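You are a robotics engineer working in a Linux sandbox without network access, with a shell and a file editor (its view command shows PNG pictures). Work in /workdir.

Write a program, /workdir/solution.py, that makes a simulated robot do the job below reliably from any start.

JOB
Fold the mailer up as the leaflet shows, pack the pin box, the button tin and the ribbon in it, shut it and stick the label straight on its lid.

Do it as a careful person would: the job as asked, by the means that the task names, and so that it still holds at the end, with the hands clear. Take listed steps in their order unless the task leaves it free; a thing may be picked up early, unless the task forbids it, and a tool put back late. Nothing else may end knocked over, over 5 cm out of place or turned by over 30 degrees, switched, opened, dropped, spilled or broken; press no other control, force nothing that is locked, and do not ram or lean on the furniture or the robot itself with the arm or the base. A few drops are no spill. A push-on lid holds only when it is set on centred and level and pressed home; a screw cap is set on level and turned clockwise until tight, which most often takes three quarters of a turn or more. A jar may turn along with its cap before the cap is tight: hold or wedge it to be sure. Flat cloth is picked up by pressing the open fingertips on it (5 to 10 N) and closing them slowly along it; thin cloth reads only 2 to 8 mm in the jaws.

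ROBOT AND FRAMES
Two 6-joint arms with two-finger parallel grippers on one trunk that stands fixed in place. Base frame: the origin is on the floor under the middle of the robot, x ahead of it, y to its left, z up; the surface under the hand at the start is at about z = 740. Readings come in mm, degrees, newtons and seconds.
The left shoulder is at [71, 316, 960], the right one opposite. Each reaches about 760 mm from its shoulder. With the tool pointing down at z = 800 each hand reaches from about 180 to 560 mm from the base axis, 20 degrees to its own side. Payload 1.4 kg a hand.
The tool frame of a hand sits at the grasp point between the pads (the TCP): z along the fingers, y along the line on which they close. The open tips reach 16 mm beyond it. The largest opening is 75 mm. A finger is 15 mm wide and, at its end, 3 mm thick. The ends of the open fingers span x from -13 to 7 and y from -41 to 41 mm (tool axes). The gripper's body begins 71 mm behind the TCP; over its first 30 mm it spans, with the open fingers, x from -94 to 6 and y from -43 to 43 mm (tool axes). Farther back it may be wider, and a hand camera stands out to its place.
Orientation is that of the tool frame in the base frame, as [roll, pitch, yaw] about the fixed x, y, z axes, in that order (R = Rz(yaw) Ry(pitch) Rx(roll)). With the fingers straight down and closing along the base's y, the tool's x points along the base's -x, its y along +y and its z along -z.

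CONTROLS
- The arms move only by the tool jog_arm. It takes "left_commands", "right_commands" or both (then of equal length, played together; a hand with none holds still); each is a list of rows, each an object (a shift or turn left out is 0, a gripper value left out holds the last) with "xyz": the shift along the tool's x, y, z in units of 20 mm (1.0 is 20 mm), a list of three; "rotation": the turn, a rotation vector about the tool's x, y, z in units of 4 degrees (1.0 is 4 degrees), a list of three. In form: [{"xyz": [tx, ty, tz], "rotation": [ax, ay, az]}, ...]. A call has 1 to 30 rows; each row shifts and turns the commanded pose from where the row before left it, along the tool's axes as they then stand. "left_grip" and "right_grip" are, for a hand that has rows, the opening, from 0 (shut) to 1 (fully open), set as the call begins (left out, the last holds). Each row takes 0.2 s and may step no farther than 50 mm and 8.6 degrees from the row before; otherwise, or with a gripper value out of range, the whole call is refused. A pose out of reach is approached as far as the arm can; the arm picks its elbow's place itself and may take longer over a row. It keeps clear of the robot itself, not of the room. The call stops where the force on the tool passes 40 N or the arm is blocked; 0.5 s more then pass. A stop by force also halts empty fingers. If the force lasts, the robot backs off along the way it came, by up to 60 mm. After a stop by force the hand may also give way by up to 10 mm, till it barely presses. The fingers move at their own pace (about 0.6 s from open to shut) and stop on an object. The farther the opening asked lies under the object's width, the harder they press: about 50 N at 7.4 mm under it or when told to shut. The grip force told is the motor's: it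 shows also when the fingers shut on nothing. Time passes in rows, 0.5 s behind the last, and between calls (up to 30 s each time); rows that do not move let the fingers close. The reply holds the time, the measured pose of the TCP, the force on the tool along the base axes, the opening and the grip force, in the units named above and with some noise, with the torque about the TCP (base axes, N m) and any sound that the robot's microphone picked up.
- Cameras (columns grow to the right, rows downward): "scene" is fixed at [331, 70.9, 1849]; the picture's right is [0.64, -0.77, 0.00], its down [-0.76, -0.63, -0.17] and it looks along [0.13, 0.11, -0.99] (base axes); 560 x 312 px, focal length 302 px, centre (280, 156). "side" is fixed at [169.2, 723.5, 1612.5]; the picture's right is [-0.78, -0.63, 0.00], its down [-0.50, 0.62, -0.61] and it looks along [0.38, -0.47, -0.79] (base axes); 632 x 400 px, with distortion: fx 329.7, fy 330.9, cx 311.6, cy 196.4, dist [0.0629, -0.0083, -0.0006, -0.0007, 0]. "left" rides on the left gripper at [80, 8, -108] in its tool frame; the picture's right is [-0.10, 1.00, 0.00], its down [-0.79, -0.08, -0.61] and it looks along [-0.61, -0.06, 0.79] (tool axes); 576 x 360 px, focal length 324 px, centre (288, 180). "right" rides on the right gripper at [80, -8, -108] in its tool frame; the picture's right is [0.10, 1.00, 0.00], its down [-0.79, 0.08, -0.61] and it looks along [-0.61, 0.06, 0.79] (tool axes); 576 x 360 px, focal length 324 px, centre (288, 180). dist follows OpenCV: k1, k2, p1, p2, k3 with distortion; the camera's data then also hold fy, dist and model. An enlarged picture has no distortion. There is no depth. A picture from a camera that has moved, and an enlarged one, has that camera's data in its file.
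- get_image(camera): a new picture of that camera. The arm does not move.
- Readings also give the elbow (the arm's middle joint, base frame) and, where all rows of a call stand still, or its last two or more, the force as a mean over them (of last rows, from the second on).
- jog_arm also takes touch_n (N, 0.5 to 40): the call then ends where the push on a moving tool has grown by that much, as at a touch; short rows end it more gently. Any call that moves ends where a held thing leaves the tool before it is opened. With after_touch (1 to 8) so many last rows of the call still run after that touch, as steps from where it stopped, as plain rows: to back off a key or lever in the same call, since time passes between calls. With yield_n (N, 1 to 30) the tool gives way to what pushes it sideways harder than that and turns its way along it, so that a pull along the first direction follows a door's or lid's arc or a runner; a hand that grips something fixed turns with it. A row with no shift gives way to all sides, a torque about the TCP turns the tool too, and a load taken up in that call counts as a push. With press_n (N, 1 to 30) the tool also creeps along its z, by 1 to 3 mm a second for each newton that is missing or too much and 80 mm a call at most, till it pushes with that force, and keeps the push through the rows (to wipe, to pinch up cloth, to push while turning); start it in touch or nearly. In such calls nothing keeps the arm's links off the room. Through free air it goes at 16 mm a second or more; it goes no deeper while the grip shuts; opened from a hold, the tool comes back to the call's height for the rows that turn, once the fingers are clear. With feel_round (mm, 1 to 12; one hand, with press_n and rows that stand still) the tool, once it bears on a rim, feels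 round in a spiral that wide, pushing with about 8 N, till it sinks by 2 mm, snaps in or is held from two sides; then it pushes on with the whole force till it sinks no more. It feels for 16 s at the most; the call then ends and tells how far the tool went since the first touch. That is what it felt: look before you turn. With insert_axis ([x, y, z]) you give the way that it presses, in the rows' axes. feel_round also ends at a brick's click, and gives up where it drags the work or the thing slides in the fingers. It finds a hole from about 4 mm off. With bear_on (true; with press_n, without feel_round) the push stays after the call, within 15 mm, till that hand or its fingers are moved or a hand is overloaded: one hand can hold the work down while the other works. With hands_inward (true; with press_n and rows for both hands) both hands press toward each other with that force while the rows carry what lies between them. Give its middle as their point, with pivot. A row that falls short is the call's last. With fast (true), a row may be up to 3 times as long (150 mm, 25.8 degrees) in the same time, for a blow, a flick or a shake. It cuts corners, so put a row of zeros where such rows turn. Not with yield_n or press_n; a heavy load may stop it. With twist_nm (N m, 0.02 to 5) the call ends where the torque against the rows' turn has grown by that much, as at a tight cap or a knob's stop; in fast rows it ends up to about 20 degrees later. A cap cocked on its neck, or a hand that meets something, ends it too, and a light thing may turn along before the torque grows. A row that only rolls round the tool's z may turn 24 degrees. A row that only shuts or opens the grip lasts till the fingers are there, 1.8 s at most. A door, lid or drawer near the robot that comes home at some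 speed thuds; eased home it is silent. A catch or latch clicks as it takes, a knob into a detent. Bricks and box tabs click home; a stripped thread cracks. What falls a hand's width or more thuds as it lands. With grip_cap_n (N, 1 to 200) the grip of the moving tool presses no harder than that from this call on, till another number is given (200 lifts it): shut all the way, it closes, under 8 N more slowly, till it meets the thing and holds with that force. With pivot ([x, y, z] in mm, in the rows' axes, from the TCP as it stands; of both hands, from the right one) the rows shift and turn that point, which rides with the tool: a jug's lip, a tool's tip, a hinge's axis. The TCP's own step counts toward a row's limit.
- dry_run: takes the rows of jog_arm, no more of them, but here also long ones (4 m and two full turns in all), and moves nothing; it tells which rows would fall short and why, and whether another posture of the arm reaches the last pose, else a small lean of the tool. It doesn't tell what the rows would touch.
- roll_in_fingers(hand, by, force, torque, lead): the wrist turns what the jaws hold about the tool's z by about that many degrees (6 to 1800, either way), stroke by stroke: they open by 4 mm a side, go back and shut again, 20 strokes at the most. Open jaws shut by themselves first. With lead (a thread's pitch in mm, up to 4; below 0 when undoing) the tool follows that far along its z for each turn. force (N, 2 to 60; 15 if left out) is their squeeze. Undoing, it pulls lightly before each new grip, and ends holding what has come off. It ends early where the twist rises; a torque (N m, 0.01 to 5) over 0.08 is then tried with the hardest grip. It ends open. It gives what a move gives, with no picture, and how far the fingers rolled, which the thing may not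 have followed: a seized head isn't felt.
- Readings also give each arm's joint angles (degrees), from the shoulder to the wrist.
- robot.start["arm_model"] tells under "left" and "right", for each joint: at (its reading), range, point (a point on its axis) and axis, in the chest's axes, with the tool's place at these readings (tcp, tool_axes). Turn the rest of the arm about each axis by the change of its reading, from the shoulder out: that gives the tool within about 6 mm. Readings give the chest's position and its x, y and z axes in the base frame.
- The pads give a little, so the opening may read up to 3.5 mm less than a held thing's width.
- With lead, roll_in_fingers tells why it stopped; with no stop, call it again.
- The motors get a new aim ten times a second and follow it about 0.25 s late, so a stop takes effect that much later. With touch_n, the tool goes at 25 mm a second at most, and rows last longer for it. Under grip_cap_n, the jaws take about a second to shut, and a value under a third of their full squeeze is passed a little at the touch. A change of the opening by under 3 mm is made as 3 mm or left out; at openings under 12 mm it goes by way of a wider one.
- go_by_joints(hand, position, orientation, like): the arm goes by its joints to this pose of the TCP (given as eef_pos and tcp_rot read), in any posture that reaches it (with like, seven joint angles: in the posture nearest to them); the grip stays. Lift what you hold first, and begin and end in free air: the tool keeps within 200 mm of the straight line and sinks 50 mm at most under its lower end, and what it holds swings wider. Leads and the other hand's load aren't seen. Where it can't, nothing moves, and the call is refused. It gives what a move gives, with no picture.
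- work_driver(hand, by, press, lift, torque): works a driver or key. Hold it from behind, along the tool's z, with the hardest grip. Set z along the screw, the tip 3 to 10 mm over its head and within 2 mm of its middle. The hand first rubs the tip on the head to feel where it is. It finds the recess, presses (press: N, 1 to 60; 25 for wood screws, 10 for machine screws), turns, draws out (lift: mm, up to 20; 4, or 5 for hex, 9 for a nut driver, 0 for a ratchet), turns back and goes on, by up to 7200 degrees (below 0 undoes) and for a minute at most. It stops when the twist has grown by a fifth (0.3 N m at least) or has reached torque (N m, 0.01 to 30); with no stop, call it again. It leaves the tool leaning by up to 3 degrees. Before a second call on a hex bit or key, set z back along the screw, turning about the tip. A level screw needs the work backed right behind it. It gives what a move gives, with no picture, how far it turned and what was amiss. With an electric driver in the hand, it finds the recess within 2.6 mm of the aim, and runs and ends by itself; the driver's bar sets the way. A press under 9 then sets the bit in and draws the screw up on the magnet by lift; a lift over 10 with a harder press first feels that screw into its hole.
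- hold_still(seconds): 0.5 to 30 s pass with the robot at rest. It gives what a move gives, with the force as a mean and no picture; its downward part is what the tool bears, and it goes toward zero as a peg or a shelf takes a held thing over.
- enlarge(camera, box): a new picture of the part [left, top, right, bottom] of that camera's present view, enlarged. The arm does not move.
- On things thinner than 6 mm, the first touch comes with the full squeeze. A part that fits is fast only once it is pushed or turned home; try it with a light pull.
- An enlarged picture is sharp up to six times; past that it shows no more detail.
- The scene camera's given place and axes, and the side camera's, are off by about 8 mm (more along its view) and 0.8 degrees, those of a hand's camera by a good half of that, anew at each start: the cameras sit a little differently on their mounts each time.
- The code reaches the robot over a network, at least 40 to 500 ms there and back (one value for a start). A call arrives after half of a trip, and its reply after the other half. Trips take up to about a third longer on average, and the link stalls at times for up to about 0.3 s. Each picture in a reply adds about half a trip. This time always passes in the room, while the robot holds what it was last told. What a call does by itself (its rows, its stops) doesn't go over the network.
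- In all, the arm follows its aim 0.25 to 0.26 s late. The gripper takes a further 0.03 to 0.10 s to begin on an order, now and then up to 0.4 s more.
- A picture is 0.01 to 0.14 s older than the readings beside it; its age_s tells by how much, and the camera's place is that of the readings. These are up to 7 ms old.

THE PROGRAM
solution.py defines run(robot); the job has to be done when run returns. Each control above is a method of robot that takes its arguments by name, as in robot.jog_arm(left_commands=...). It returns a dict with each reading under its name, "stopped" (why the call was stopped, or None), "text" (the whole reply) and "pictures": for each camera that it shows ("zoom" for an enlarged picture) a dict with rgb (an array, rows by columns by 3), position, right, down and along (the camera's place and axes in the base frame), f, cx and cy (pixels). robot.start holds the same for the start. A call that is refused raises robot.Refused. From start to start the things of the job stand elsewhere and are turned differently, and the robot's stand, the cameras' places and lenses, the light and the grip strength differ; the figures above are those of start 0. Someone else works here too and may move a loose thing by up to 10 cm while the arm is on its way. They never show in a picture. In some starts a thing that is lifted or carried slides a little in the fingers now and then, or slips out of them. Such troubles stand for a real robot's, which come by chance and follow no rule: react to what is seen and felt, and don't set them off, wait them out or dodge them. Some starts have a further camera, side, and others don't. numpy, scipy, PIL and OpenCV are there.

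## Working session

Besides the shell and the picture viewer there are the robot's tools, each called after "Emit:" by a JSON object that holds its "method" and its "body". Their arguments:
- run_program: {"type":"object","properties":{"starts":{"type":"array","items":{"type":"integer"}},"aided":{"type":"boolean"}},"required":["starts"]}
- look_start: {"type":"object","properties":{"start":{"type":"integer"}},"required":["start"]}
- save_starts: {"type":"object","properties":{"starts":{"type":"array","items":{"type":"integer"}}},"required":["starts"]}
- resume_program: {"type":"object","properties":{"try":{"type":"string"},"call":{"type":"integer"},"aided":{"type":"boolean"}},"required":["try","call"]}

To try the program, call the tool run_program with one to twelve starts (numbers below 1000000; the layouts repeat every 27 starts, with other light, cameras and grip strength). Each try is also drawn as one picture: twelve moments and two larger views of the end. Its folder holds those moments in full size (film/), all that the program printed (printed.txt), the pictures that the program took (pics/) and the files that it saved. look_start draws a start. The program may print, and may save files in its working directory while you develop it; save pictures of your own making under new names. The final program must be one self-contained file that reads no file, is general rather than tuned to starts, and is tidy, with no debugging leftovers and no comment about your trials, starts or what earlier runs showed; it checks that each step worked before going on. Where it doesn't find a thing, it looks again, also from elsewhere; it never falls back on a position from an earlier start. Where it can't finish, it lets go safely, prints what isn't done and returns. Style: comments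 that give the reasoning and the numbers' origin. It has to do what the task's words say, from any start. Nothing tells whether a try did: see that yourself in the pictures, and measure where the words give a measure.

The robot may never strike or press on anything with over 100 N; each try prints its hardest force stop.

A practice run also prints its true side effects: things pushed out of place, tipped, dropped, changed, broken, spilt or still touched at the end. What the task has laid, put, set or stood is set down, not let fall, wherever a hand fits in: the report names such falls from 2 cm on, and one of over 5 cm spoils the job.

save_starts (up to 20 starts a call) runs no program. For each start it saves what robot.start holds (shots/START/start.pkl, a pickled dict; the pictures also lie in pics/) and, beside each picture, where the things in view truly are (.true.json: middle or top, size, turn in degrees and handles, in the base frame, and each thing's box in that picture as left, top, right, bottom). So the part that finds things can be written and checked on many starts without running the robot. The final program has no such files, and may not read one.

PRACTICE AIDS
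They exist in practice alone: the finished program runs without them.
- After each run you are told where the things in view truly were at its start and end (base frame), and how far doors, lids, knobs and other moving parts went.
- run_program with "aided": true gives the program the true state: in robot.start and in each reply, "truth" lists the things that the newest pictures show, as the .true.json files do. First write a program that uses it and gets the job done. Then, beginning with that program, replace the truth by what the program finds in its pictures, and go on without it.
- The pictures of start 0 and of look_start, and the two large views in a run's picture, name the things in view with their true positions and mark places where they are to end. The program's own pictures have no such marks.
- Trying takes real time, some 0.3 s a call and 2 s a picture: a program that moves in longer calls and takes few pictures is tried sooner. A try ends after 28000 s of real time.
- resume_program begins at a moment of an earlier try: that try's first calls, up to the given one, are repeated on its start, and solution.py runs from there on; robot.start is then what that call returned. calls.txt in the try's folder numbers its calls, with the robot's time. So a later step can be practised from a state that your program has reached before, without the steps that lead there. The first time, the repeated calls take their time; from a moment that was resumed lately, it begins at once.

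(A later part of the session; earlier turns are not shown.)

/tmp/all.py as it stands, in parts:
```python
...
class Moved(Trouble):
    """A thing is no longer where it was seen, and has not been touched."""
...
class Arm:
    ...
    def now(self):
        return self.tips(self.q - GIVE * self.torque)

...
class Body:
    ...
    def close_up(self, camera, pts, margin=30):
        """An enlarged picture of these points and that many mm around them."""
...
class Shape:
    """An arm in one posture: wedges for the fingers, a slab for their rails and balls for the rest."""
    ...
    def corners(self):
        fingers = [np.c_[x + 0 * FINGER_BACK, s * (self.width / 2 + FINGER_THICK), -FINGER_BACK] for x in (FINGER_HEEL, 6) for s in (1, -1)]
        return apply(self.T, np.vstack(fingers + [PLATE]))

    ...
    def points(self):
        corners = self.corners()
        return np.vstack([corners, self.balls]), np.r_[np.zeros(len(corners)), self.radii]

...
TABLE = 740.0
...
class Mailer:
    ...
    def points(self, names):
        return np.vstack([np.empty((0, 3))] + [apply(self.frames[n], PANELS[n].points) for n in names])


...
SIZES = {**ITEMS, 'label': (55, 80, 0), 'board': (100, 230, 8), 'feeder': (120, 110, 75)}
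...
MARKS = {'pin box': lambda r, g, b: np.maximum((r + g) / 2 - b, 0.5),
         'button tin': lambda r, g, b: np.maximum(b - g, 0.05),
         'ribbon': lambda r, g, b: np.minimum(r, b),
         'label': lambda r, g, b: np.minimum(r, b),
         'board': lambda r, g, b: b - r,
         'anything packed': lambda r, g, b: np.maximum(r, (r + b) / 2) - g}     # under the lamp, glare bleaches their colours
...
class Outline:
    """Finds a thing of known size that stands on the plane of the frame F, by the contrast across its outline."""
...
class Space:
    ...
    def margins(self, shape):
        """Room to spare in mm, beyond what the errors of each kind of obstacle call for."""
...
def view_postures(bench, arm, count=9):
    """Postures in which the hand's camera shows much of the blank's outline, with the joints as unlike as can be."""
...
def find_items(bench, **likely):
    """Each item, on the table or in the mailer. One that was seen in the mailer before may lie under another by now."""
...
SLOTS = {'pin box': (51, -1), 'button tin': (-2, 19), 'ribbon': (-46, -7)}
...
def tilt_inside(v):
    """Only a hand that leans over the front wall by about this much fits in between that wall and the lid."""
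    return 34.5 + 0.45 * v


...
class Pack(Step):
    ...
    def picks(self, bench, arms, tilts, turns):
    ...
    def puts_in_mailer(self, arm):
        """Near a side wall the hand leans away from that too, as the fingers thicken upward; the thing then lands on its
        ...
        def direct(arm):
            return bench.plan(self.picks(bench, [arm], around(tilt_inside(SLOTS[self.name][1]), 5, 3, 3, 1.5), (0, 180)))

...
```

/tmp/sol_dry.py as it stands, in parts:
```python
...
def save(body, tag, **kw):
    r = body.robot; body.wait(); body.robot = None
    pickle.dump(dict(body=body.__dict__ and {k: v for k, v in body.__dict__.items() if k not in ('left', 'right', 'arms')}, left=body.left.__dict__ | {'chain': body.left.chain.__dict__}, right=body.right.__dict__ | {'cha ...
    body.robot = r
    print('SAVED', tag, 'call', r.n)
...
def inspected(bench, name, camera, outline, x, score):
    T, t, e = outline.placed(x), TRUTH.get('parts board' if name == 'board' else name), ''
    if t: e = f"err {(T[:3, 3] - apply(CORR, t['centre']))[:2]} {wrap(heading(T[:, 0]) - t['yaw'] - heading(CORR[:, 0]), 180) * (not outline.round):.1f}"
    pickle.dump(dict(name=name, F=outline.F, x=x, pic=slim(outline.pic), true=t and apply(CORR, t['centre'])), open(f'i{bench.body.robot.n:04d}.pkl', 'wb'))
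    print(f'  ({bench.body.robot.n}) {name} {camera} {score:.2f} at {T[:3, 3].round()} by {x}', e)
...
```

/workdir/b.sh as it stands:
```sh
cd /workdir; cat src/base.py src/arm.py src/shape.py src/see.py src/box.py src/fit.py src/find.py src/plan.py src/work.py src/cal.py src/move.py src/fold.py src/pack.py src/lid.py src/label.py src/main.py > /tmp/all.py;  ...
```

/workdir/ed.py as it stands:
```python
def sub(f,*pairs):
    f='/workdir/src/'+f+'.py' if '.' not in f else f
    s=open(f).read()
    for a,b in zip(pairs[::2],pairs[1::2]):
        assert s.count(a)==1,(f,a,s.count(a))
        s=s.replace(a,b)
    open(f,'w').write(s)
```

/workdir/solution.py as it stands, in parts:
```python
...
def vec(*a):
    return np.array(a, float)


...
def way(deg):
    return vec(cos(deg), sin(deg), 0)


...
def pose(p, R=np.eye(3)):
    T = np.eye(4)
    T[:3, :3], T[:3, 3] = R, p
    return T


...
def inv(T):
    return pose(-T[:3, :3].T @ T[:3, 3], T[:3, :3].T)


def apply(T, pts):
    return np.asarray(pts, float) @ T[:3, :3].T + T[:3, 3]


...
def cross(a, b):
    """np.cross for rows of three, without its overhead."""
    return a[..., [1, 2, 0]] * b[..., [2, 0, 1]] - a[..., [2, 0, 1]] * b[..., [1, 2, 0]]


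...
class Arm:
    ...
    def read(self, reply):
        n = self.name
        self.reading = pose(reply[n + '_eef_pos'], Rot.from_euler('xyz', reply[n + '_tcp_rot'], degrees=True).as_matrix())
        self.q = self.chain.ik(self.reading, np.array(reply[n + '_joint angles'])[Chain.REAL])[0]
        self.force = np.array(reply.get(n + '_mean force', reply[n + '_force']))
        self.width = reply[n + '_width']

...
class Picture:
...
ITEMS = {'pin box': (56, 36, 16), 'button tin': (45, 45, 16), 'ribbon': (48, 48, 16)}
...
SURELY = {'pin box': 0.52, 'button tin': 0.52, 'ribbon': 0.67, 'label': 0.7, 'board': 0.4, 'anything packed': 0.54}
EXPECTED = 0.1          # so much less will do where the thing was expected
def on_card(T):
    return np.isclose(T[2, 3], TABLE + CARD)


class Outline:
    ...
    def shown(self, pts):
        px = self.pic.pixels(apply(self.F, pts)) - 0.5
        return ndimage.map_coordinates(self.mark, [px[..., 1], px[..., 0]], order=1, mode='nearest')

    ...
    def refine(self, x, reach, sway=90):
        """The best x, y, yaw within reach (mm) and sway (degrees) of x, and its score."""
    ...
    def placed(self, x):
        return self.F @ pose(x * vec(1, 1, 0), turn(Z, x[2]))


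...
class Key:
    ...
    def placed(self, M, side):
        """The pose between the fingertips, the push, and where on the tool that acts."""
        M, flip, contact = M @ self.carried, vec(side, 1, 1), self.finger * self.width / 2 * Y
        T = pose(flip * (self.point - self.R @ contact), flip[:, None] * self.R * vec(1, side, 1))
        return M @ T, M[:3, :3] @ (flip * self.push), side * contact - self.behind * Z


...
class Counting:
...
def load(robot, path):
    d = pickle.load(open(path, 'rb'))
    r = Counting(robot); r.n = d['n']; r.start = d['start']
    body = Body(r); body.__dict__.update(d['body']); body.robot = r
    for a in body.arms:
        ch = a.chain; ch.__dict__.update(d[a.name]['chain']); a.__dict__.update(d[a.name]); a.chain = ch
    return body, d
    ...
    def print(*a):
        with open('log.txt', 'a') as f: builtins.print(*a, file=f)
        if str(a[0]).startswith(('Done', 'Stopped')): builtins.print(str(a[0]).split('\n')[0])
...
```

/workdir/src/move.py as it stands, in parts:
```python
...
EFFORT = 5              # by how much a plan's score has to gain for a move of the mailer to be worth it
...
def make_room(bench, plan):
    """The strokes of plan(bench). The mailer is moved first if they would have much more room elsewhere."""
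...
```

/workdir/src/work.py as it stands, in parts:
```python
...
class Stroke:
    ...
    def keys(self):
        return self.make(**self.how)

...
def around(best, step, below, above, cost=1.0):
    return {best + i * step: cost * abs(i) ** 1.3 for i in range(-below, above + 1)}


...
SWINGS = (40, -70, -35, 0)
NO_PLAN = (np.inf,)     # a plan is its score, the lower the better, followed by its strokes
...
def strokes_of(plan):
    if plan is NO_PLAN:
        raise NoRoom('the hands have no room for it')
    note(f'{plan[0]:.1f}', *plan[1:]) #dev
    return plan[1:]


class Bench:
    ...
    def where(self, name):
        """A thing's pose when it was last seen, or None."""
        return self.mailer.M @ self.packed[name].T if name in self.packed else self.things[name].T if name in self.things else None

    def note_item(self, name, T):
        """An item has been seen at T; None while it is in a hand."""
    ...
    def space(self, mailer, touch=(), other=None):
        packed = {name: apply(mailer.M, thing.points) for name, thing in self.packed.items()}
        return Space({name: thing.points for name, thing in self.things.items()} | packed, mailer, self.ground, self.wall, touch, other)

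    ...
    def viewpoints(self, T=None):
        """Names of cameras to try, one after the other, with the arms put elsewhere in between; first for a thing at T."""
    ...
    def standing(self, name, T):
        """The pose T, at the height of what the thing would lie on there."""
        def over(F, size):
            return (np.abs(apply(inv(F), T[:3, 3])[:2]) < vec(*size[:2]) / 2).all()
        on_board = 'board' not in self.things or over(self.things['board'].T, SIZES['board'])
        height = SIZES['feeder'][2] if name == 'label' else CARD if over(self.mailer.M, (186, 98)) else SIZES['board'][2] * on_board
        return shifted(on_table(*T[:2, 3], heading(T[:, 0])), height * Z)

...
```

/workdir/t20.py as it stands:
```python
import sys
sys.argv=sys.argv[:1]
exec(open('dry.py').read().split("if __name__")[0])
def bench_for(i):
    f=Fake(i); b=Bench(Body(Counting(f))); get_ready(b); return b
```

```bash
cd /workdir; ./ov 091 | cut -c1-420; cat /tmp/dry_all.txt | awk '{printf "%s %s m%s t%s %s %s %s %s| ", $1,$2,$8,$12,$15,$16,$17,$18}'
```

```text
298 c0.92 B B B>>>>>> ^rI>> ^lI>> F>> F B> rfe> rbe lfe lbe up.l up.r roll.r[B84] roll.l pin tin ribbon ribbon rw lw flap shut lay>>>>>> press Done
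299 c1.01 B B B ^rI>>>> ^lI F F F>> B rfe> rbe> lfe lbe up.l up.r roll.r[B84] roll.l pin pin tin ribbon ribbon rw lw flap shut lay press Done
300 c0.99 B B B ^rI ^lI>>>> F F F B !(the hands have no room for it @make_) B>> B> rfe> rbe !(the hands have no room for it @make_) rbe> lfe> lbe up.l up.r roll.r[B81] roll.l pin tin ribbon rw> lw flap shut lay press Done
302 c1.1 B B B B B>>>>>> ^rI ^lI F F F B rfe rbe lfe> lbe up.l up.r> roll.r[B81] roll.l pin tin ribbon rw> lw flap shut lay press Done
304 c1.0 B B B>>>>>>>> ^rI ^lI F F F B> rfe rbe lfe> lbe up.l up.r roll.r[B80] roll.l pin tin ribbon rw lw flap shut lay press Done
308 c1.13 B B>> B ^rI ^lI>> F F B rfe rbe lfe> lbe up.l up.r up.r roll.r[B87] roll.l pin tin ribbon !(the ribbon was moved @do self.do(*st) ribbon !(the ribbon was moved @do self.do(*st) ribbon !(the ribbon was moved @do self.do(*st) ribbon !(the ribbon was moved @do self.do(*st) ribbon !(the ribbon was moved @do self.do(*st) ribbon !(the ribbon was moved @do self.do(*st) ribbon !(the ribbon was moved @do self.do(*st
309 c1.0 B B B>>>>>> ^rI ^lI>> F>> F F B rfe> rbe lfe lbe up.l up.r roll.r[B83] roll.l pin !(the button tin is nowhere to be seen) Stopped: the button tin is nowhere to be seen.
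313 !!(44) right hand out of reach, approached as far as the arm c Stopped: an arm was stopped on its way.
316 c0.96 B B B ^rI ^lI>>>> F F F B B> rfe> rbe> lfe lbe up.l up.r roll.r[B81]> !!(667) stopped in row 4 (right hand): the force on the tool p roll.l !!(735) stopped in row 5 (left hand): the force on the tool pa pin tin ribbon ribbon !!(943) left hand out of reach, approached as far as the arm c pin !!(979) left hand out of reach, approached as far as the arm c rw lw flap !(the left jaws missed the card @do>pi) flap
321 c0.89 B B>> B B>> ^rI !(the hands have no room for it @make_) ^rI>>>> ^lI F F B> rfe !(the hands have no room for it @make_) rfe> rbe !(the hands have no room for it @make_) rbe !(the hands have no room for it @make_) lfe rbe !(the hands have no room for it @make_) rbe !(the hands have no room for it @make_) lbe> rbe !(the hands have no room for it @make_) rbe !(the hands have no room for it @make_) up.l> rbe !(t
322 c0.82 B B B ^rI>>>>>> ^lI F>> F B rfe> rbe> lfe lbe up.l up.r roll.r[B83] roll.l !!(817) stopped in row 4 (left hand): the force on the tool pa pin !!(869) stopped in row 22 (right hand): the arm was blocked; t s s pin pin tin ribbon rw lw flap shut lay> press Done
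323 c1.07 B B B B B>>>> ^rI ^lI>> F>>>> F B rfe rbe lfe !(the hands have no room for it @make_) lfe lbe up.l up.r> roll.r[B83] !(the left jaws missed the card @do>__) roll.r[B82] roll.l !!(921) stopped in row 7 (right hand): the force on the tool p !(an arm was stopped on its way @do>la) roll.l !!(961) stopped in row 7 (left hand): the force on the tool pa pin s s pin pin !(the ribbon is nowhere to be seen @fi) Stopp
0: 407s m6 t1    | 1: 526s m16 t0    | 2: 300s m10 t0    | 3: 543s m10 t0    | 4: 565s m13 t0    | 5: 329s m5 t0    | 7: 218s m8 t0    | 6: 378s m9 t1    | 8: 197s m10 t0    | 9: 170s m8 t0    | 10: 159s m6 t0    | 11: 176s m6 t0    | 12: 98s m5 t0    | 13: 222s m8 t0    | 14: 170s m3 t0    | 15: 196s m7 t0    | 16: 247s m11 t1    | 17: 144s m4 t0    | 19: 191s m10 t0    | 18: 269s m8 t0    | 21: 129s m4 t0    | 20: 144s m10 t5 Stopped: there is no| 23: 96s m0 t0    | 22: 190s m6 t0    | 25: 148s m14 t0    | 24: 295s m7 t9    | 26: 351s m9 t2    | 
```

```bash
cd /workdir && cut -c1-260 runs/091_start313/log.txt | head -5; sed -n '40,46p' runs/091_start313/calls.txt | cut -c1-100; grep -h "(943)\|(979)" -B5 -A1 runs/091_start316/log.txt | cut -c1-230; grep -h "(869)" -B4 -A2 runs/091_start322/log.txt | cut -c1-250; grep -m1 -A9 "pack the ribbon" runs/091_start308/log.txt | cut -c1-150
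```

```text
   (44) right hand out of reach, approached as far as the arm can: row 5 (row 5: the arm would meet the robot's body; short by 29.0 mm and 5.0 degrees)
Stopped: an arm was stopped on its way.
Not done: fold up the back wall, lift the right inner wall, lift the left inner wall, fold up the front wall, fold in the right front ear, fold in the right back ear, fold in the left front ear, fold in the left back ear, raise the left side, raise the right s
40 85.9 s get_image
41 89.5 s jog_arm
42 90.7 s hold_still
43 90.9 s get_image
44 92.7 s jog_arm
45 93.6 s go_by_joints
46 94.5 s go_by_joints
  <910> 0.25 at [441.  -8.] -88 err -0.3 8.7 -0.1 
  [920] holds [ 88.9 -20.   66.1] tip [ 88.8 -19.7  67.6] w 0.0 f [-0.2 -0.2 -8.9]: F=89 B=90 lfe=90 lbe=90 LO=90 LT=78 LI=101 | M 0.3 -8.5 -0.0 heard: click
  <934> 0.24 at [441.  -9.] -88 err -0.0 8.9 0.2 | F=86(89) B=91 rfe=90 lfe=123(89) rbe=120(89) lbe=120(89) RO=89 LO=93(90) RT=78(94) LT=74(78) RI=38(85) LI=91(101) rw=9(0)
  (938) pin box scene 0.65 at [428. -60. 743.] by [0. 0. 0.] err [ 0.4 -0.4] -0.4
  (942) button tin right 0.65 at [450.  -7. 743.] by [0. 0. 0.] err [-0.3  0.8] 0.0
   (943) left hand out of reach, approached as far as the arm can: row 29 (row 29: the arm would meet the other arm; short by 8.0 mm and 3.0 degrees)
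  (949) ribbon scene 0.62 at [429.  38. 743.] by [-0.5  3.2  0. ] err [ 0.3 -0.8] 0.0
--
  * 10.3 left -1 {v: -20, toward: -24, tilt: 45} 
  <955> 0.26 at [441.  -9.] -88 err -0.1 8.9 -0.0 
  [963] holds [ 88.9 -20.   66.1] tip [ 88.4 -19.   67.5] w 0.0 f [ 0.5 -0.5 -7.8]: F=89 B=90 lfe=90 lbe=90 LO=90 LT=78 LI=101 | M 0.0 -8.7 -0.1 heard: click
  <975> 0.25 at [442.  -9.] -88 err -0.3 8.9 -0.0 | F=86(89) B=91 rfe=90 lfe=123(89) rbe=120(89) lbe=120(90) RO=89 LO=93(90) RT=78(94) LT=75(78) RI=37(85) LI=91(101) rw=9(0)
  (978) button tin right 0.65 at [451.  -7. 743.] by [0. 0. 0.] err [-1.   0.7] 0.0
   (979) left hand out of reach, approached as far as the arm can: row 29 (row 29: the arm would meet the other arm; short by 7.0 mm and 2.0 degrees)
  (985) ribbon scene 0.61 at [429.  38. 743.] by [0. 0. 0.] err [-0.4 -0.9] 0.0
  (864) pin box right 0.23 at [368. 203. 743.] by [-2.7 -4.4 -9.2] err [-195.8  -28.4] 2.4
  (865) pin box right 0.17 at [252. 360. 740.] by [ 17.2  -3.  -14.7] err [-311.4  128.3] 78.9
  (866) pin box right 0.16 at [223. 228. 740.] by [  9.5   3.2 -90.7] err [-340.6   -3.7] 76.6
  (867) pin box right 0.00 at [300. 386. 740.] by [12.5  3.3  9.2] err [-263.7  154.9] 3.0
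   (869) the right forearm leant on something, up to 10 N
   (869) stopped in row 22 (right hand): the arm was blocked; the commanded pose is now the measured one
  (874) pin box scene 0.37 at [564. 230. 748.] by [-0.8  0.5  2.5] err [ 0.5 -1.8] 0.3
  (876) pin box left 0.00 at [534. 202. 748.] by [ -29.3  -29.3 -121.3] err [-29.9 -29.7] 56.5
== pack the ribbon #0 call 761 real 2120 cpu 119
  * 15.8 left 1 {place: [-46, -11], tilt: 3, roll: 3} things:-4 card:-2
  * 0.0 left 1 {turned: 165, tilt: 31} 
  (769) ribbon left 0.30 at [561. 581. 748.] by [3.2 2.  0. ] err [3.9 2.1] 0.0
  TROUBLE the ribbon was moved @do self.do(*strokes_of(direct(arm)), put)
  <775> 0.53 at [447. 108.] -89 err -0.1 0.9 0.2 | F=90 B=89 rfe=90 lfe=90 rbe=89 lbe=90 RO=91 LO=91 RT=80 LT=80(82) RI=100 LI=100(97)
  (776) ribbon scene 0.83 at [558. 579. 748.] by [0. 0. 0.] err [0.7 0.1] 0.0
  (779) pin box left 0.65 at [440.  58. 743.] by [0. 0. 0.] err [-0.3  0.4] -0.4
  (782) button tin left 0.66 at [460. 114. 743.] by [-0.7 -0.7  0. ] err [0.9 1. ] 0.0
  (783) ribbon scene 0.83 at [558. 579. 748.] by [0. 0. 0.] err [0.7 0.1] 0.0
```

```bash
cd /workdir && awk '/pack the ribbon #0/,/<910>/' runs/091_start316/log.txt | grep "^  <\|^  \[" | cut -c1-170; tail -42 runs/091_start309/log.txt | grep -v " 0\.[012]. at" | cut -c1-120 | head -12; ./pv 3 0.6 091_start308/769 091_start322/874 091_start316/934 2>&1 | tail -1; sed -n 1,96p src/find.py | sed -n '7,75p'
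```

```text
  <870> -0.37 at [440.  -9.] -88 err -0.3 3.0 -0.3 
  [884] down [-45.1 -10.   12.6] tip [-45.5 -11.   13.9] w 47.1 f [-0.1  0.2 -1.4]: F=90 B=90 lfe=89 lbe=89 LO=90 LT=78 RI=85 LI=101 | M -0.4 -2.1 0.7 heard: click
  <890> 0.19 at [441.  -8.] -88 err -0.2 8.8 0.2 | F=90 B=89 rfe=90 lfe=90 rbe=90 lbe=90 RO=89 LO=91 RT=80(94) LT=80 RI=100(85) LI=100
  <893> 0.22 at [441.  -8.] -88 err -0.4 8.4 0.5 | F=86 B=92 rfe=90 lfe=123 rbe=120(89) lbe=120 RO=89 LO=92 RT=78(94) LT=73 RI=38(85) LI=90 rw=9(0)
  <910> 0.25 at [441.  -8.] -88 err -0.3 8.7 -0.1 
   (970) head pan, tilt: [-24.5, 56.9]
   (971) head pan, tilt: [-24.5, 56.9]
  (972) pin box left 0.76 at [606. 110. 748.] by [0.7 0.5 0. ] err [10.6 -2. ] -0.7
   (973) head pan, tilt: [-24.5, 56.9]
   (974) head pan, tilt: [-24.5, 56.9]
   (975) head pan, tilt: [-24.5, 56.9]
   (987) head pan, tilt: [-24.5, 56.9]
   (988) head pan, tilt: [-24.5, 56.9]
   (989) head pan, tilt: [-24.5, 56.9]
   (996) head pan, tilt: [-24.5, 56.9]
   (997) head pan, tilt: [-24.5, 56.9]
   (998) head pan, tilt: [-24.5, 56.9]
# What each thing has more of than its surroundings, from the logarithms of red, green and blue: these keep their
# differences in light and shadow. The clipping leaves out the wood's own yellow and the card's blue.
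MARKS = {'pin box': lambda r, g, b: np.maximum((r + g) / 2 - b, 0.5),
         'button tin': lambda r, g, b: np.maximum(b - g, 0.05),
         'ribbon': lambda r, g, b: np.minimum(r, b),
         'label': lambda r, g, b: np.minimum(r, b),
         'board': lambda r, g, b: b - r,
         'anything packed': lambda r, g, b: np.maximum(r, (r + b) / 2) - g}     # under the lamp, glare bleaches their colours
# The share of its outline that stands out in a close-up of each; grain and shadows on the wood pass for pale things most.
SURELY = {'pin box': 0.52, 'button tin': 0.52, 'ribbon': 0.67, 'label': 0.7, 'board': 0.4, 'anything packed': 0.54}
EXPECTED = 0.1          # so much less will do where the thing was expected


def on_card(T):
    return np.isclose(T[2, 3], TABLE + CARD)


class Outline:
    """Finds a thing of known size that stands on the plane of the frame F, by the contrast across its outline."""

    def __init__(self, name, pic, F):
        look = 'anything packed' if on_card(F) else name
        self.pic, self.F, self.size, self.mark = pic, F, vec(*SIZES[name]), MARKS[look](*pic.logs)
        self.round, self.surely = self.size[0] == self.size[1], SURELY[look]
        self.wall = self.size[2] * (look not in ('ribbon', 'board'))        # the others have their mark on their sides too
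        if self.round:
            self.out = np.array([way(deg) for deg in range(0, 360, 9)])
            self.points = self.out * self.size / 2
        else:
            self.out = np.repeat([X, Y, -X, -Y], 10, axis=0)
            self.points = (self.out + cross(self.out, Z) * np.tile(np.linspace(-0.85, 0.85, 10), 4)[:, None]) * self.size / 2

    def shown(self, pts):
        px = self.pic.pixels(apply(self.F, pts)) - 0.5
        return ndimage.map_coordinates(self.mark, [px[..., 1], px[..., 0]], order=1, mode='nearest')

    def scores(self, poses, step):
        """For each x, y, yaw: the share of the outline that stands out over this step (mm)."""
        c, s = (f(poses[:, 2])[:, None, None] for f in (cos, sin))
        pts, out = (c * a - s * cross(a, Z) for a in (self.points, self.out))
        pts = pts + poses[:, None] * vec(1, 1, 0) + self.size[2] * Z
        pts -= self.wall * Z * (((apply(inv(self.F), self.pic.T[:3, 3]) - pts) * out).sum(2, keepdims=True) > 0)
        contrast = self.shown(pts - step * out) - self.shown(pts + step * out)
        return (contrast / (np.abs(contrast) + 0.15)).mean(1)

    def refine(self, x, reach, sway=90):
        """The best x, y, yaw within reach (mm) and sway (degrees) of x, and its score."""
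        for step in (5, 2.5, 1.2, 0.5):
            turned = np.degrees(2 * step / self.size.max())
            grid = [by * np.arange(-np.ceil(far / by), np.ceil(far / by) + 1) for far, by in ((reach, step), (reach, step), (sway * (not self.round), turned))]
            poses = x + np.array(list(itertools.product(*grid)))
            x, reach, sway = poses[self.scores(poses, max(step, 1.5)).argmax()], 1.5 * step, 1.5 * turned
        return x, self.scores(x[None], 3)[0]

    def candidates(self, *reach, count=3):
        """Likely poses within reach (along x and y) of the frame's origin, the best first."""
        poses = np.array(list(itertools.product(*[np.arange(-far, far + 1, 7.0) for far in reach], [0])))
        scores = np.max([self.scores(poses + yaw * Z, 9) for yaw in ([0] if self.round else (0, 45, 90, 135))], axis=0)
        found = []
        for _ in range(3 * count):
            best = poses[scores.argmax()]
            scores[np.linalg.norm(poses - best, axis=1) < 40] = -9
            found.append(self.refine(best, 10))
        return [x for x, score in sorted(found, key=lambda pair: -pair[1])[:count] if score > self.surely / 3.5]

    def placed(self, x):
        return self.F @ pose(x * vec(1, 1, 0), turn(Z, x[2]))
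```

View /workdir/m1.png

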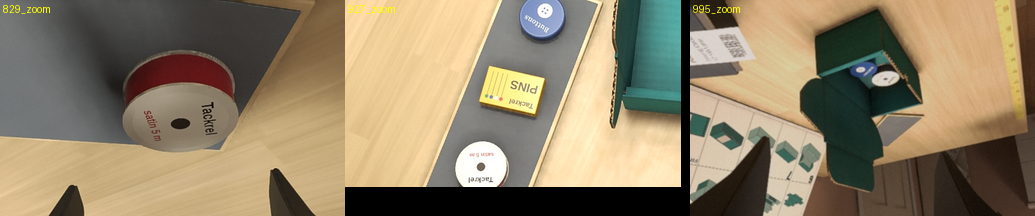

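```bash
cd /workdir
cat > ti2.py <<'EOF'
import os; os.environ['OMP_NUM_THREADS']='1'
exec(open('/workdir/solution.py').read())
import glob,multiprocessing as mp
class Gen(Outline):
    def __init__(s,*a): super().__init__(*a); s.logs=np.array(s.pic.logs); s.wall=s.size[2]*(a[0]!='ribbon')
    def scores(self, poses, step):
        c, s = (f(poses[:, 2])[:, None, None] for f in (cos, sin))
        pts, out = (c * a - s * cross(a, Z) for a in (self.points, self.out))
        pts = pts + poses[:, None] * vec(1, 1, 0) + self.size[2] * Z
        pts -= self.wall * Z * (((apply(inv(self.F), self.pic.T[:3, 3]) - pts) * out).sum(2, keepdims=True) > 0)
        d=[]
        for self.mark in self.logs: d.append(self.shown(pts - step * out) - self.shown(pts + step * out))
        d=np.array(d); contrast=np.linalg.norm(d-0.7*d.mean(0),axis=0)
        return (contrast**2/(contrast**2+0.12**2)).mean(1)
def one(f):
    d=pickle.load(open(f,'rb'))
    if d['name'] not in ITEMS or d['true'] is None or on_card(d['F']): return
    p=Picture.__new__(Picture); p.__dict__.update(d['pic']); F=d['F']; off=np.hypot(*(F[:2,3]-d['true'][:2]))
    if 12<off<40: return
    r=[]
    for C in (Outline,Gen):
        o=C(d['name'],p,F); x,s=o.refine(np.zeros(3),12,12); r+=[s,np.hypot(*(o.placed(x)[:2,3]-d['true'][:2]))]
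    G=F@pose(55*way(hash(f)%360)); o=Gen(d['name'],p,G); near=o.refine(np.zeros(3),12,12)[1]
    return d['name'],off<=12,hasattr(p,'q'),*r,near,f[-21:]
R=[r for r in mp.Pool(2).map(one,sorted(glob.glob('/workdir/runs/09[01]*/i*.pkl'))) if r]
np.set_printoptions(precision=2)
for n in ITEMS:
    for hand in (0,1):
        a=np.array([r[3:8] for r in R if r[0]==n and r[1] and r[2]==hand]); print(n,hand,len(a),'own',np.percentile(a[:,0],[0,10,50]),'err',np.percentile(a[:,1],[50,100]),'gen',np.percentile(a[:,2],[0,10,50]),'err',np.percentile(a[:,3],[50,100]),'near',np.percentile(a[:,4],[50,90,100]))
    a=np.array([r[3:8] for r in R if r[0]==n and not r[1]])
    if len(a): print('  false',len(a),np.percentile(a[:,0],[90,100]),np.percentile(a[:,2],[50,90,100]))
print([(r[0][0],round(float(r[3]),2),round(float(r[5]),2),r[-1][9:-4]) for r in R if r[1] and r[3]<SURELY[r[0]]-EXPECTED][::3])
EOF
timeout 500 python3 ti2.py
```

```text
pin box 0 218 own [0.01 0.6  0.76] err [0.83 7.36] gen [0.77 0.95 0.98] err [0.83 1.73] near [0.52 0.61 0.74]
pin box 1 75 own [-0.    0.17  0.67] err [ 2.77 46.68] gen [0.   0.61 0.97] err [ 2.43 46.68] near [0.51 0.64 0.75]
  false 39 [0.37 0.38] [0.47 0.57 0.66]
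button tin 0 245 own [0.   0.55 0.66] err [ 1.23 46.1 ] gen [0.17 0.86 0.92] err [ 0.96 30.71] near [0.44 0.53 0.68]
button tin 1 81 own [0.   0.   0.37] err [ 3.55 46.1 ] gen [0.   0.03 0.89] err [ 4.08 46.1 ] near [0.37 0.51 0.7 ]
  false 14 [0.09 0.13] [0.5  0.64 0.64]
ribbon 0 279 own [0.38 0.45 0.83] err [0.87 2.16] gen [0.54 0.62 0.91] err [ 0.87 24.97] near [0.36 0.51 0.75]
ribbon 1 91 own [0.   0.   0.77] err [ 3.43 49.75] gen [0.   0.   0.88] err [ 4.76 49.75] near [0.3  0.51 0.67]
  false 131 [0.48 0.58] [0.49 0.73 0.79]
[('b', 0.37, 0.87, '98/i0599'), ('p', 0.31, 0.96, '22/i0163'), ('p', 0.32, 0.96, '22/i0496'), ('p', 0.31, 0.96, '22/i0612'), ('p', 0.39, 0.95, '22/i0801'), ('b', 0.33, 0.88, '98/i0380'), ('r', 0.33, 0.81, '08/i0815'), ('r', 0.27, 0.82, '08/i0882'), ('r', 0.3, 0.81, '08/i0951'), ('b', 0.29, 0.89, '09/i0368'), ('b', 0.0, 0.09, '09/i0377'), ('b', 0.0, 0.0, '09/i0386'), ('b', 0.26, 0.63, '09/i0395'), ('b', 0.06, 0.31, '09/i0405'), ('b', 0.0, 0.41, '09/i0870'), ('b', 0.0, 0.0, '09/i0883'), ('b', 0.0, 0.33, '09/i0892'), ('b', 0.0, 0.34, '09/i0904'), ('b', 0.0, 0.4, '09/i0926'), ('b', 0.0, 0.0, '09/i0939'), ('b', 0.07, 0.35, '09/i0948'), ('b', 0.0, 0.35, '09/i0957'), ('b', 0.0, 0.39, '09/i0978'), ('b', 0.0, 0.0, '09/i0992'), ('b', 0.05, 0.32, '09/i1001'), ('b', 0.0, 0.38, '09/i1012'), ('p', 0.33, 0.95, '22/i0157'), ('b', 0.25, 0.9, '22/i0315'), ('p', 0.32, 0.96, '22/i0326'), ('p', 0.38, 0.95, '22/i0449'), ('p', 0.38, 0.95, '22/i0464'), ('p', 0.32, 0.95, '22/i0484'), ('p', 0.38, 0.95, '22/i0494'), ('p', 0.32, 0.96, '22/i0841'), ('p', 0.0, 0.42, '22/i0854'), ('p', 0.0, 0.0, '22/i0876'), ('p', 0.04, 0.77, '22/i0938'), ('r', 0.39, 0.59, '23/i0727'), ('r', 0.13, 0.1, '23/i0741'), ('r', 0.0, 0.0, '23/i0757'), ('r', 0.42, 0.61, '23/i0772'), ('r', 0.41, 0.59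, '23/i0790'), ('r', 0.16, 0.17, '23/i0803'), ('r', 0.3, 0.25, '23/i1110'), ('r', 0.43, 0.61, '23/i1127'), ('r', 0.46, 0.56, '23/i1142'), ('r', 0.0, 0.0, '23/i1152'), ('r', 0.18, 0.37, '23/i1165'), ('r', 0.43, 0.61, '23/i1190'), ('r', 0.43, 0.55, '23/i1207'), ('r', 0.0, 0.0, '23/i1217'), ('r', 0.08, 0.4, '23/i1230'), ('r', 0.44, 0.61, '23/i1247'), ('r', 0.41, 0.55, '23/i1269'), ('r', 0.17, 0.09, '23/i1280'), ('r', 0.0, 0.0, '23/i1293'), ('r', 0.46, 0.62, '23/i1309'), ('r', 0.43, 0.56, '23/i1324'), ('r', 0.1, 0.12, '23/i1334')]
```

```bash
cd /workdir && cat > e7.py <<'EOF'
from ed import sub
sub('find', "np.maximum(r, (r + b) / 2) - g}     # under the lamp, glare bleaches their colours\n", "np.maximum(r, (r + b) / 2) - g,     # under the lamp, glare bleaches their colours\n         'any change': lambda *rgb: rgb - 0.7 * np.mean(rgb, axis=0)}\n",
"'anything packed': 0.54}", "'anything packed': 0.54, 'any change': 0.88}",
'''    def __init__(self, name, pic, F):
        look = 'anything packed' if on_card(F) else name
        self.pic, self.F, self.size, self.mark = pic, F, vec(*SIZES[name]), MARKS[look](*pic.logs)
''', '''    def __init__(self, name, pic, F, look=None):
        look = look or ('anything packed' if on_card(F) else name)
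        self.pic, self.F, self.size, self.marks = pic, F, vec(*SIZES[name]), np.array(MARKS[look](*pic.logs), ndmin=3)
''', "(look not in ('ribbon', 'board'))        #", "(on_card(F) or name not in ('ribbon', 'board'))      #",
"return ndimage.map_coordinates(self.mark, [px[..., 1], px[..., 0]], order=1, mode='nearest')", "return np.array([ndimage.map_coordinates(mark, [px[..., 1], px[..., 0]], order=1, mode='nearest') for mark in self.marks])",
"        return (contrast / (np.abs", "        contrast = contrast[0] if len(contrast) == 1 else 10 * (contrast ** 2).sum(0)\n        return (contrast / (np.abs")
sub('work', '''        outline = Outline(name, self.body.close_up(camera, T[None, :3, 3], max(SIZES[name]) / 2 + reach + 15), T)
        x, score = outline.refine(np.zeros(3), reach, sway)
        inspected(self, name, camera, outline, x, score) #dev
        return outline.placed(x) if score > outline.surely - EXPECTED * expected else None
''', '''        pic = self.body.close_up(camera, T[None, :3, 3], max(SIZES[name]) / 2 + reach + 15)
        # In glare or deep shadow only the shape is left, which does not tell the tin from the ribbon.
        for look in [None] + ['any change'] * (name in ITEMS and not on_card(T) and (expected or name == 'pin box')):
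            outline = Outline(name, pic, T, look)
            x, score = outline.refine(np.zeros(3), reach, sway)
            inspected(self, name, camera, outline, x, score) #dev
            if score > outline.surely - EXPECTED * expected:
                return outline.placed(x)
''', "def viewpoints(self, T=None):", "def viewpoints(self, T=None, thorough=True):", "        for swing in SWINGS:\n", "        for swing in SWINGS * thorough:\n",
"def find(self, name, likely=None):", "def find(self, name, likely=None, thorough=True):", "self.standing(name, likely)):", "self.standing(name, likely), thorough):")
sub('cal', '''def find_items(bench, **likely):
    """Each item, on the table or in the mailer. One that was seen in the mailer before may lie under another by now."""
    for name in sorted(ITEMS, key=lambda name: (name in bench.packed, name in likely)):
        try:
            bench.note_item(name, bench.find(name, likely.get(name, bench.where(name))))
        except Trouble:
            if name in likely or name not in bench.packed:
                raise
''', '''def find_items(bench, names=ITEMS, **likely):
    """Those in likely have been handled and must be found. One that was only seen before may be hidden by now."""
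    for name in sorted(names, key=lambda name: (name in bench.packed, name in likely, name)):
        needed = name in likely or bench.where(name) is None
        with contextlib.suppress(*[Trouble] * (not needed)):
            bench.note_item(name, bench.find(name, likely.get(name, bench.where(name)), needed))
''', '''    with contextlib.suppress(Trouble):
        for name in ITEMS.keys() & bench.things:
            bench.note_item(name, bench.find(name, bench.where(name)))
''', '''    find_items(bench, ITEMS.keys() & bench.things)
    with contextlib.suppress(Trouble):
''')
sub('pack', '''        def direct(arm):
            return bench.plan(self.picks(bench, [arm], around(tilt_inside(SLOTS[self.name][1]), 5, 3, 3, 1.5), (0, 180)))
''', '''        def direct(arm, bench):
            return bench.plan(self.picks(bench, [arm], around(tilt_inside(SLOTS[self.name][1]), 5, 3, 3, 1.5), (0, 180)))

        def putting(supposed):
            """The mailer may be moved for that, but not into the way of the taking."""
            plan = supposed.plan(self.puts_in_mailer(arm))
            return NO_PLAN if plan[0] < np.inf and supposed.things and direct(arm, supposed)[0] > score + EFFORT else plan
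''', "(direct(arm)[0] + max", "(direct(arm, bench)[0] + max", "make_room(bench, lambda supposed: supposed.plan(self.puts_in_mailer(arm)))", "make_room(bench, putting)", "strokes_of(direct(arm)), put", "strokes_of(direct(arm, bench)), put",
"            raise Moved(f'the {self.name} was moved')", "            self.likely = {self.name: T}\n            raise Moved(f'the {self.name} was moved')")
EOF
PYTHONPATH=. python3 e7.py && sh b.sh && cp solution.py /tmp/keep.py && cat > solution.py <<'EOF'
def run(robot):
    print(robot.start['right_joint angles'], robot.start['left_joint angles'], robot.start['right_eef_pos'])
EOF
```

```text
(no output)
```

Emit:
{"method": "resume_program", "body": {"try": "091_start313", "call": 44}}

```text
start 313: the program ran to its end; ended at 93 s after 0 calls; force stops 0; side effects: none; picture: runs/092_start313/film.png
truly, at the start (base frame, mm): mailer middle [300.0, 124.0, 741.0], turned -87.0 degrees; pin box middle [498.0, 426.0, 756.0], turned 108.0 degrees; mailer inside top [304.0, 124.0, 743.0], turned -87.0 degrees; button tin middle [574.0, 443.0, 756.0], turned 90.0 degrees; ribbon middle [422.0, 410.0, 756.0], turned 122.0 degrees; label middle [448.0, -204.0, 815.0], turned -91.0 degrees; mailer left inner wall middle [291.0, 315.0, 741.0], turned to -0.0 degrees (shut 90.0, open 0.0); mailer left wall top middle [292.0, 282.0, 741.0], turned to -0.0 degrees (shut 90.0, open 0.0); mailer right outer wall middle [307.0, 0.0, 741.0], turned to -0.0 degrees (shut 90.0, open 0.0); mailer left outer wall middle [294.0, 248.0, 741.0], turned to -0.0 degrees (shut 90.0, open 0.0); mailer right front ear middle [228.0, 9.0, 741.0], turned to -0.0 degrees (shut 90.0, open 0.0); mailer right wall top middle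 [309.0, -34.0, 741.0], turned to -0.0 degrees (shut 90.0, open 0.0); mailer left back ear middle [373.0, 239.0, 741.0], turned to 0.0 degrees (shut 90.0, open 0.0); mailer right back ear middle [384.0, 17.0, 741.0], turned to 0.0 degrees (shut 90.0, open 0.0); mailer front wall middle [221.0, 120.0, 741.0], turned to 0.0 degrees (shut 90.0, open 0.0); mailer right inner wall middle [310.0, -66.0, 741.0], turned to -0.0 degrees (shut 90.0, open 0.0)
truly, at the end (base frame, mm): mailer middle [300.0, 124.0, 741.0], turned -87.0 degrees; pin box middle [498.0, 426.0, 756.0], turned 108.0 degrees; mailer inside top [304.0, 124.0, 743.0], turned -87.0 degrees; button tin middle [574.0, 443.0, 756.0], turned 90.0 degrees; ribbon middle [422.0, 410.0, 756.0], turned 122.0 degrees; label middle [448.0, -204.0, 815.0], turned -91.0 degrees; mailer left inner wall middle [291.0, 315.0, 741.0], turned to -0.0 degrees (shut 90.0, open 0.0); mailer left wall top middle [292.0, 282.0, 741.0], turned to -0.0 degrees (shut 90.0, open 0.0); mailer front wall middle [221.0, 120.0, 741.0], turned to 0.0 degrees (shut 90.0, open 0.0); mailer left outer wall middle [294.0, 248.0, 741.0], turned to -0.0 degrees (shut 90.0, open 0.0); mailer left back ear middle [373.0, 239.0, 741.0], turned to 0.0 degrees (shut 90.0, open 0.0); mailer left front ear middle [217.0, 231.0, 741.0], turned to -0.0 degrees (shut 90.0, open 0.0); mailer right front ear middle [228.0, 9.0, 741.0], turned to -0.0 degrees (shut 90.0, open 0.0); mailer left lid wing middle [452.0, 236.0, 741.0], turned to 0.0 degrees (shut 90.0, open 0.0); mailer right outer wall middle [307.0, 0.0, 741.0], turned to -0.0 degrees (shut 90.0, open 0.0); parts board middle [498.0, 426.0, 744.0], turned 102.0 degrees
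truly, parts that move: mailer left inner wall turns from 90 (shut) to 0 (open) degrees: -0 at the start, -0 to -0 on the way, -0 at the end; mailer left wall top turns from 90 (shut) to 0 (open) degrees: -0 at the start, -0 to -0 on the way, -0 at the end; mailer right outer wall turns from 90 (shut) to 0 (open) degrees: -0 at the start, -0 to -0 on the way, -0 at the end; mailer left outer wall turns from 90 (shut) to 0 (open) degrees: -0 at the start, -0 to -0 on the way, -0 at the end; mailer right front ear turns from 90 (shut) to 0 (open) degrees: -0 at the start, -0 to -0 on the way, -0 at the end; mailer right wall top turns from 90 (shut) to 0 (open) degrees: -0 at the start, -0 to -0 on the way, -0 at the end; mailer left back ear turns from 90 (shut) to 0 (open) degrees: 0 at the start, 0 to 0 on the way, 0 at the end; mailer right back ear turns from 90 (shut) to 0 (open) degrees: 0 at the start, 0 to 0 on the way, 0 at the end
[98.0, 35.0, 0.0, 68.5, 76.6, 123.8, -71.6] [-25.8, -5.2, 0.0, 112.2, 81.7, 54.8, -111.5] [129.2, 123.5, 988.5]
```

```bash
cd /workdir && cp /tmp/keep.py solution.py && cat > t31.py <<'EOF'
exec(open('/workdir/t20.py').read())
b=bench_for(16); r,l=b.body.right,b.body.left
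s=Shape(r,vec(98.0, 35.0, 68.5, 76.6, 123.8, -71.6),75); o=Shape(l,vec(-25.8, -5.2, 112.2, 81.7, 54.8, -111.5),75)
print(b.space(b.mailer,other=o).margins(s)); print(np.c_[s.balls,s.radii][[0,1,11,12,13,14,18]]); print(s.corners().min(0),s.corners().max(0))
b.ground=TABLE+90; print(np.array(view_postures(b,r))[:,0], np.array([Shape(r,q,75).points()[0][:-12,0].min() for q in view_postures(b,r)]))
EOF
python3 t31.py; python3 -c "
from PIL import Image; import glob
f=sorted(glob.glob('/workdir/runs/092_start313/film/*')); print(f[-2:]); a=[Image.open(x).convert('RGB') for x in f[-2:]]; a=[x.resize((480,480*x.height//x.width)) for x in a]; m=Image.new('RGB',(960,max(x.height for x in a))); [m.paste(x,(480*i,0)) for i,x in enumerate(a)]; m.save('/workdir/m1.png')"
```

```text
{'trunk': np.float64(50.10000000000002), 'table': np.float64(176.9131551216456), 'wall': np.float64(157.67925531403262), 'arm': np.float64(61.390442282672524), 'things': np.float64(330.0547108189164)}
[[ 135.6  105.9 1127.8   17. ]
 [  28.2  123.2 1058.2    7. ]
 [   1.2  120.1 1099.    33. ]
 [  -4.5  159.2 1098.7   39. ]
 [  -6.5  172.9 1098.6   39. ]
 [   0.8  121.1 1173.2   44. ]
 [  18.4   -3.8 1174.2   36. ]]
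[ -2.7  59.5 961.1] [ 147.8  195.4 1067.4]
[76.4 45.5 60.7 57.  38.5 35.8 52.3 41.  59. ] [160.6 289.6 220.9 229.9 221.6 272.5 180.7 166.  230.5]
['/workdir/runs/092_start313/film/10_91s.png', '/workdir/runs/092_start313/film/11_93s.png']
```

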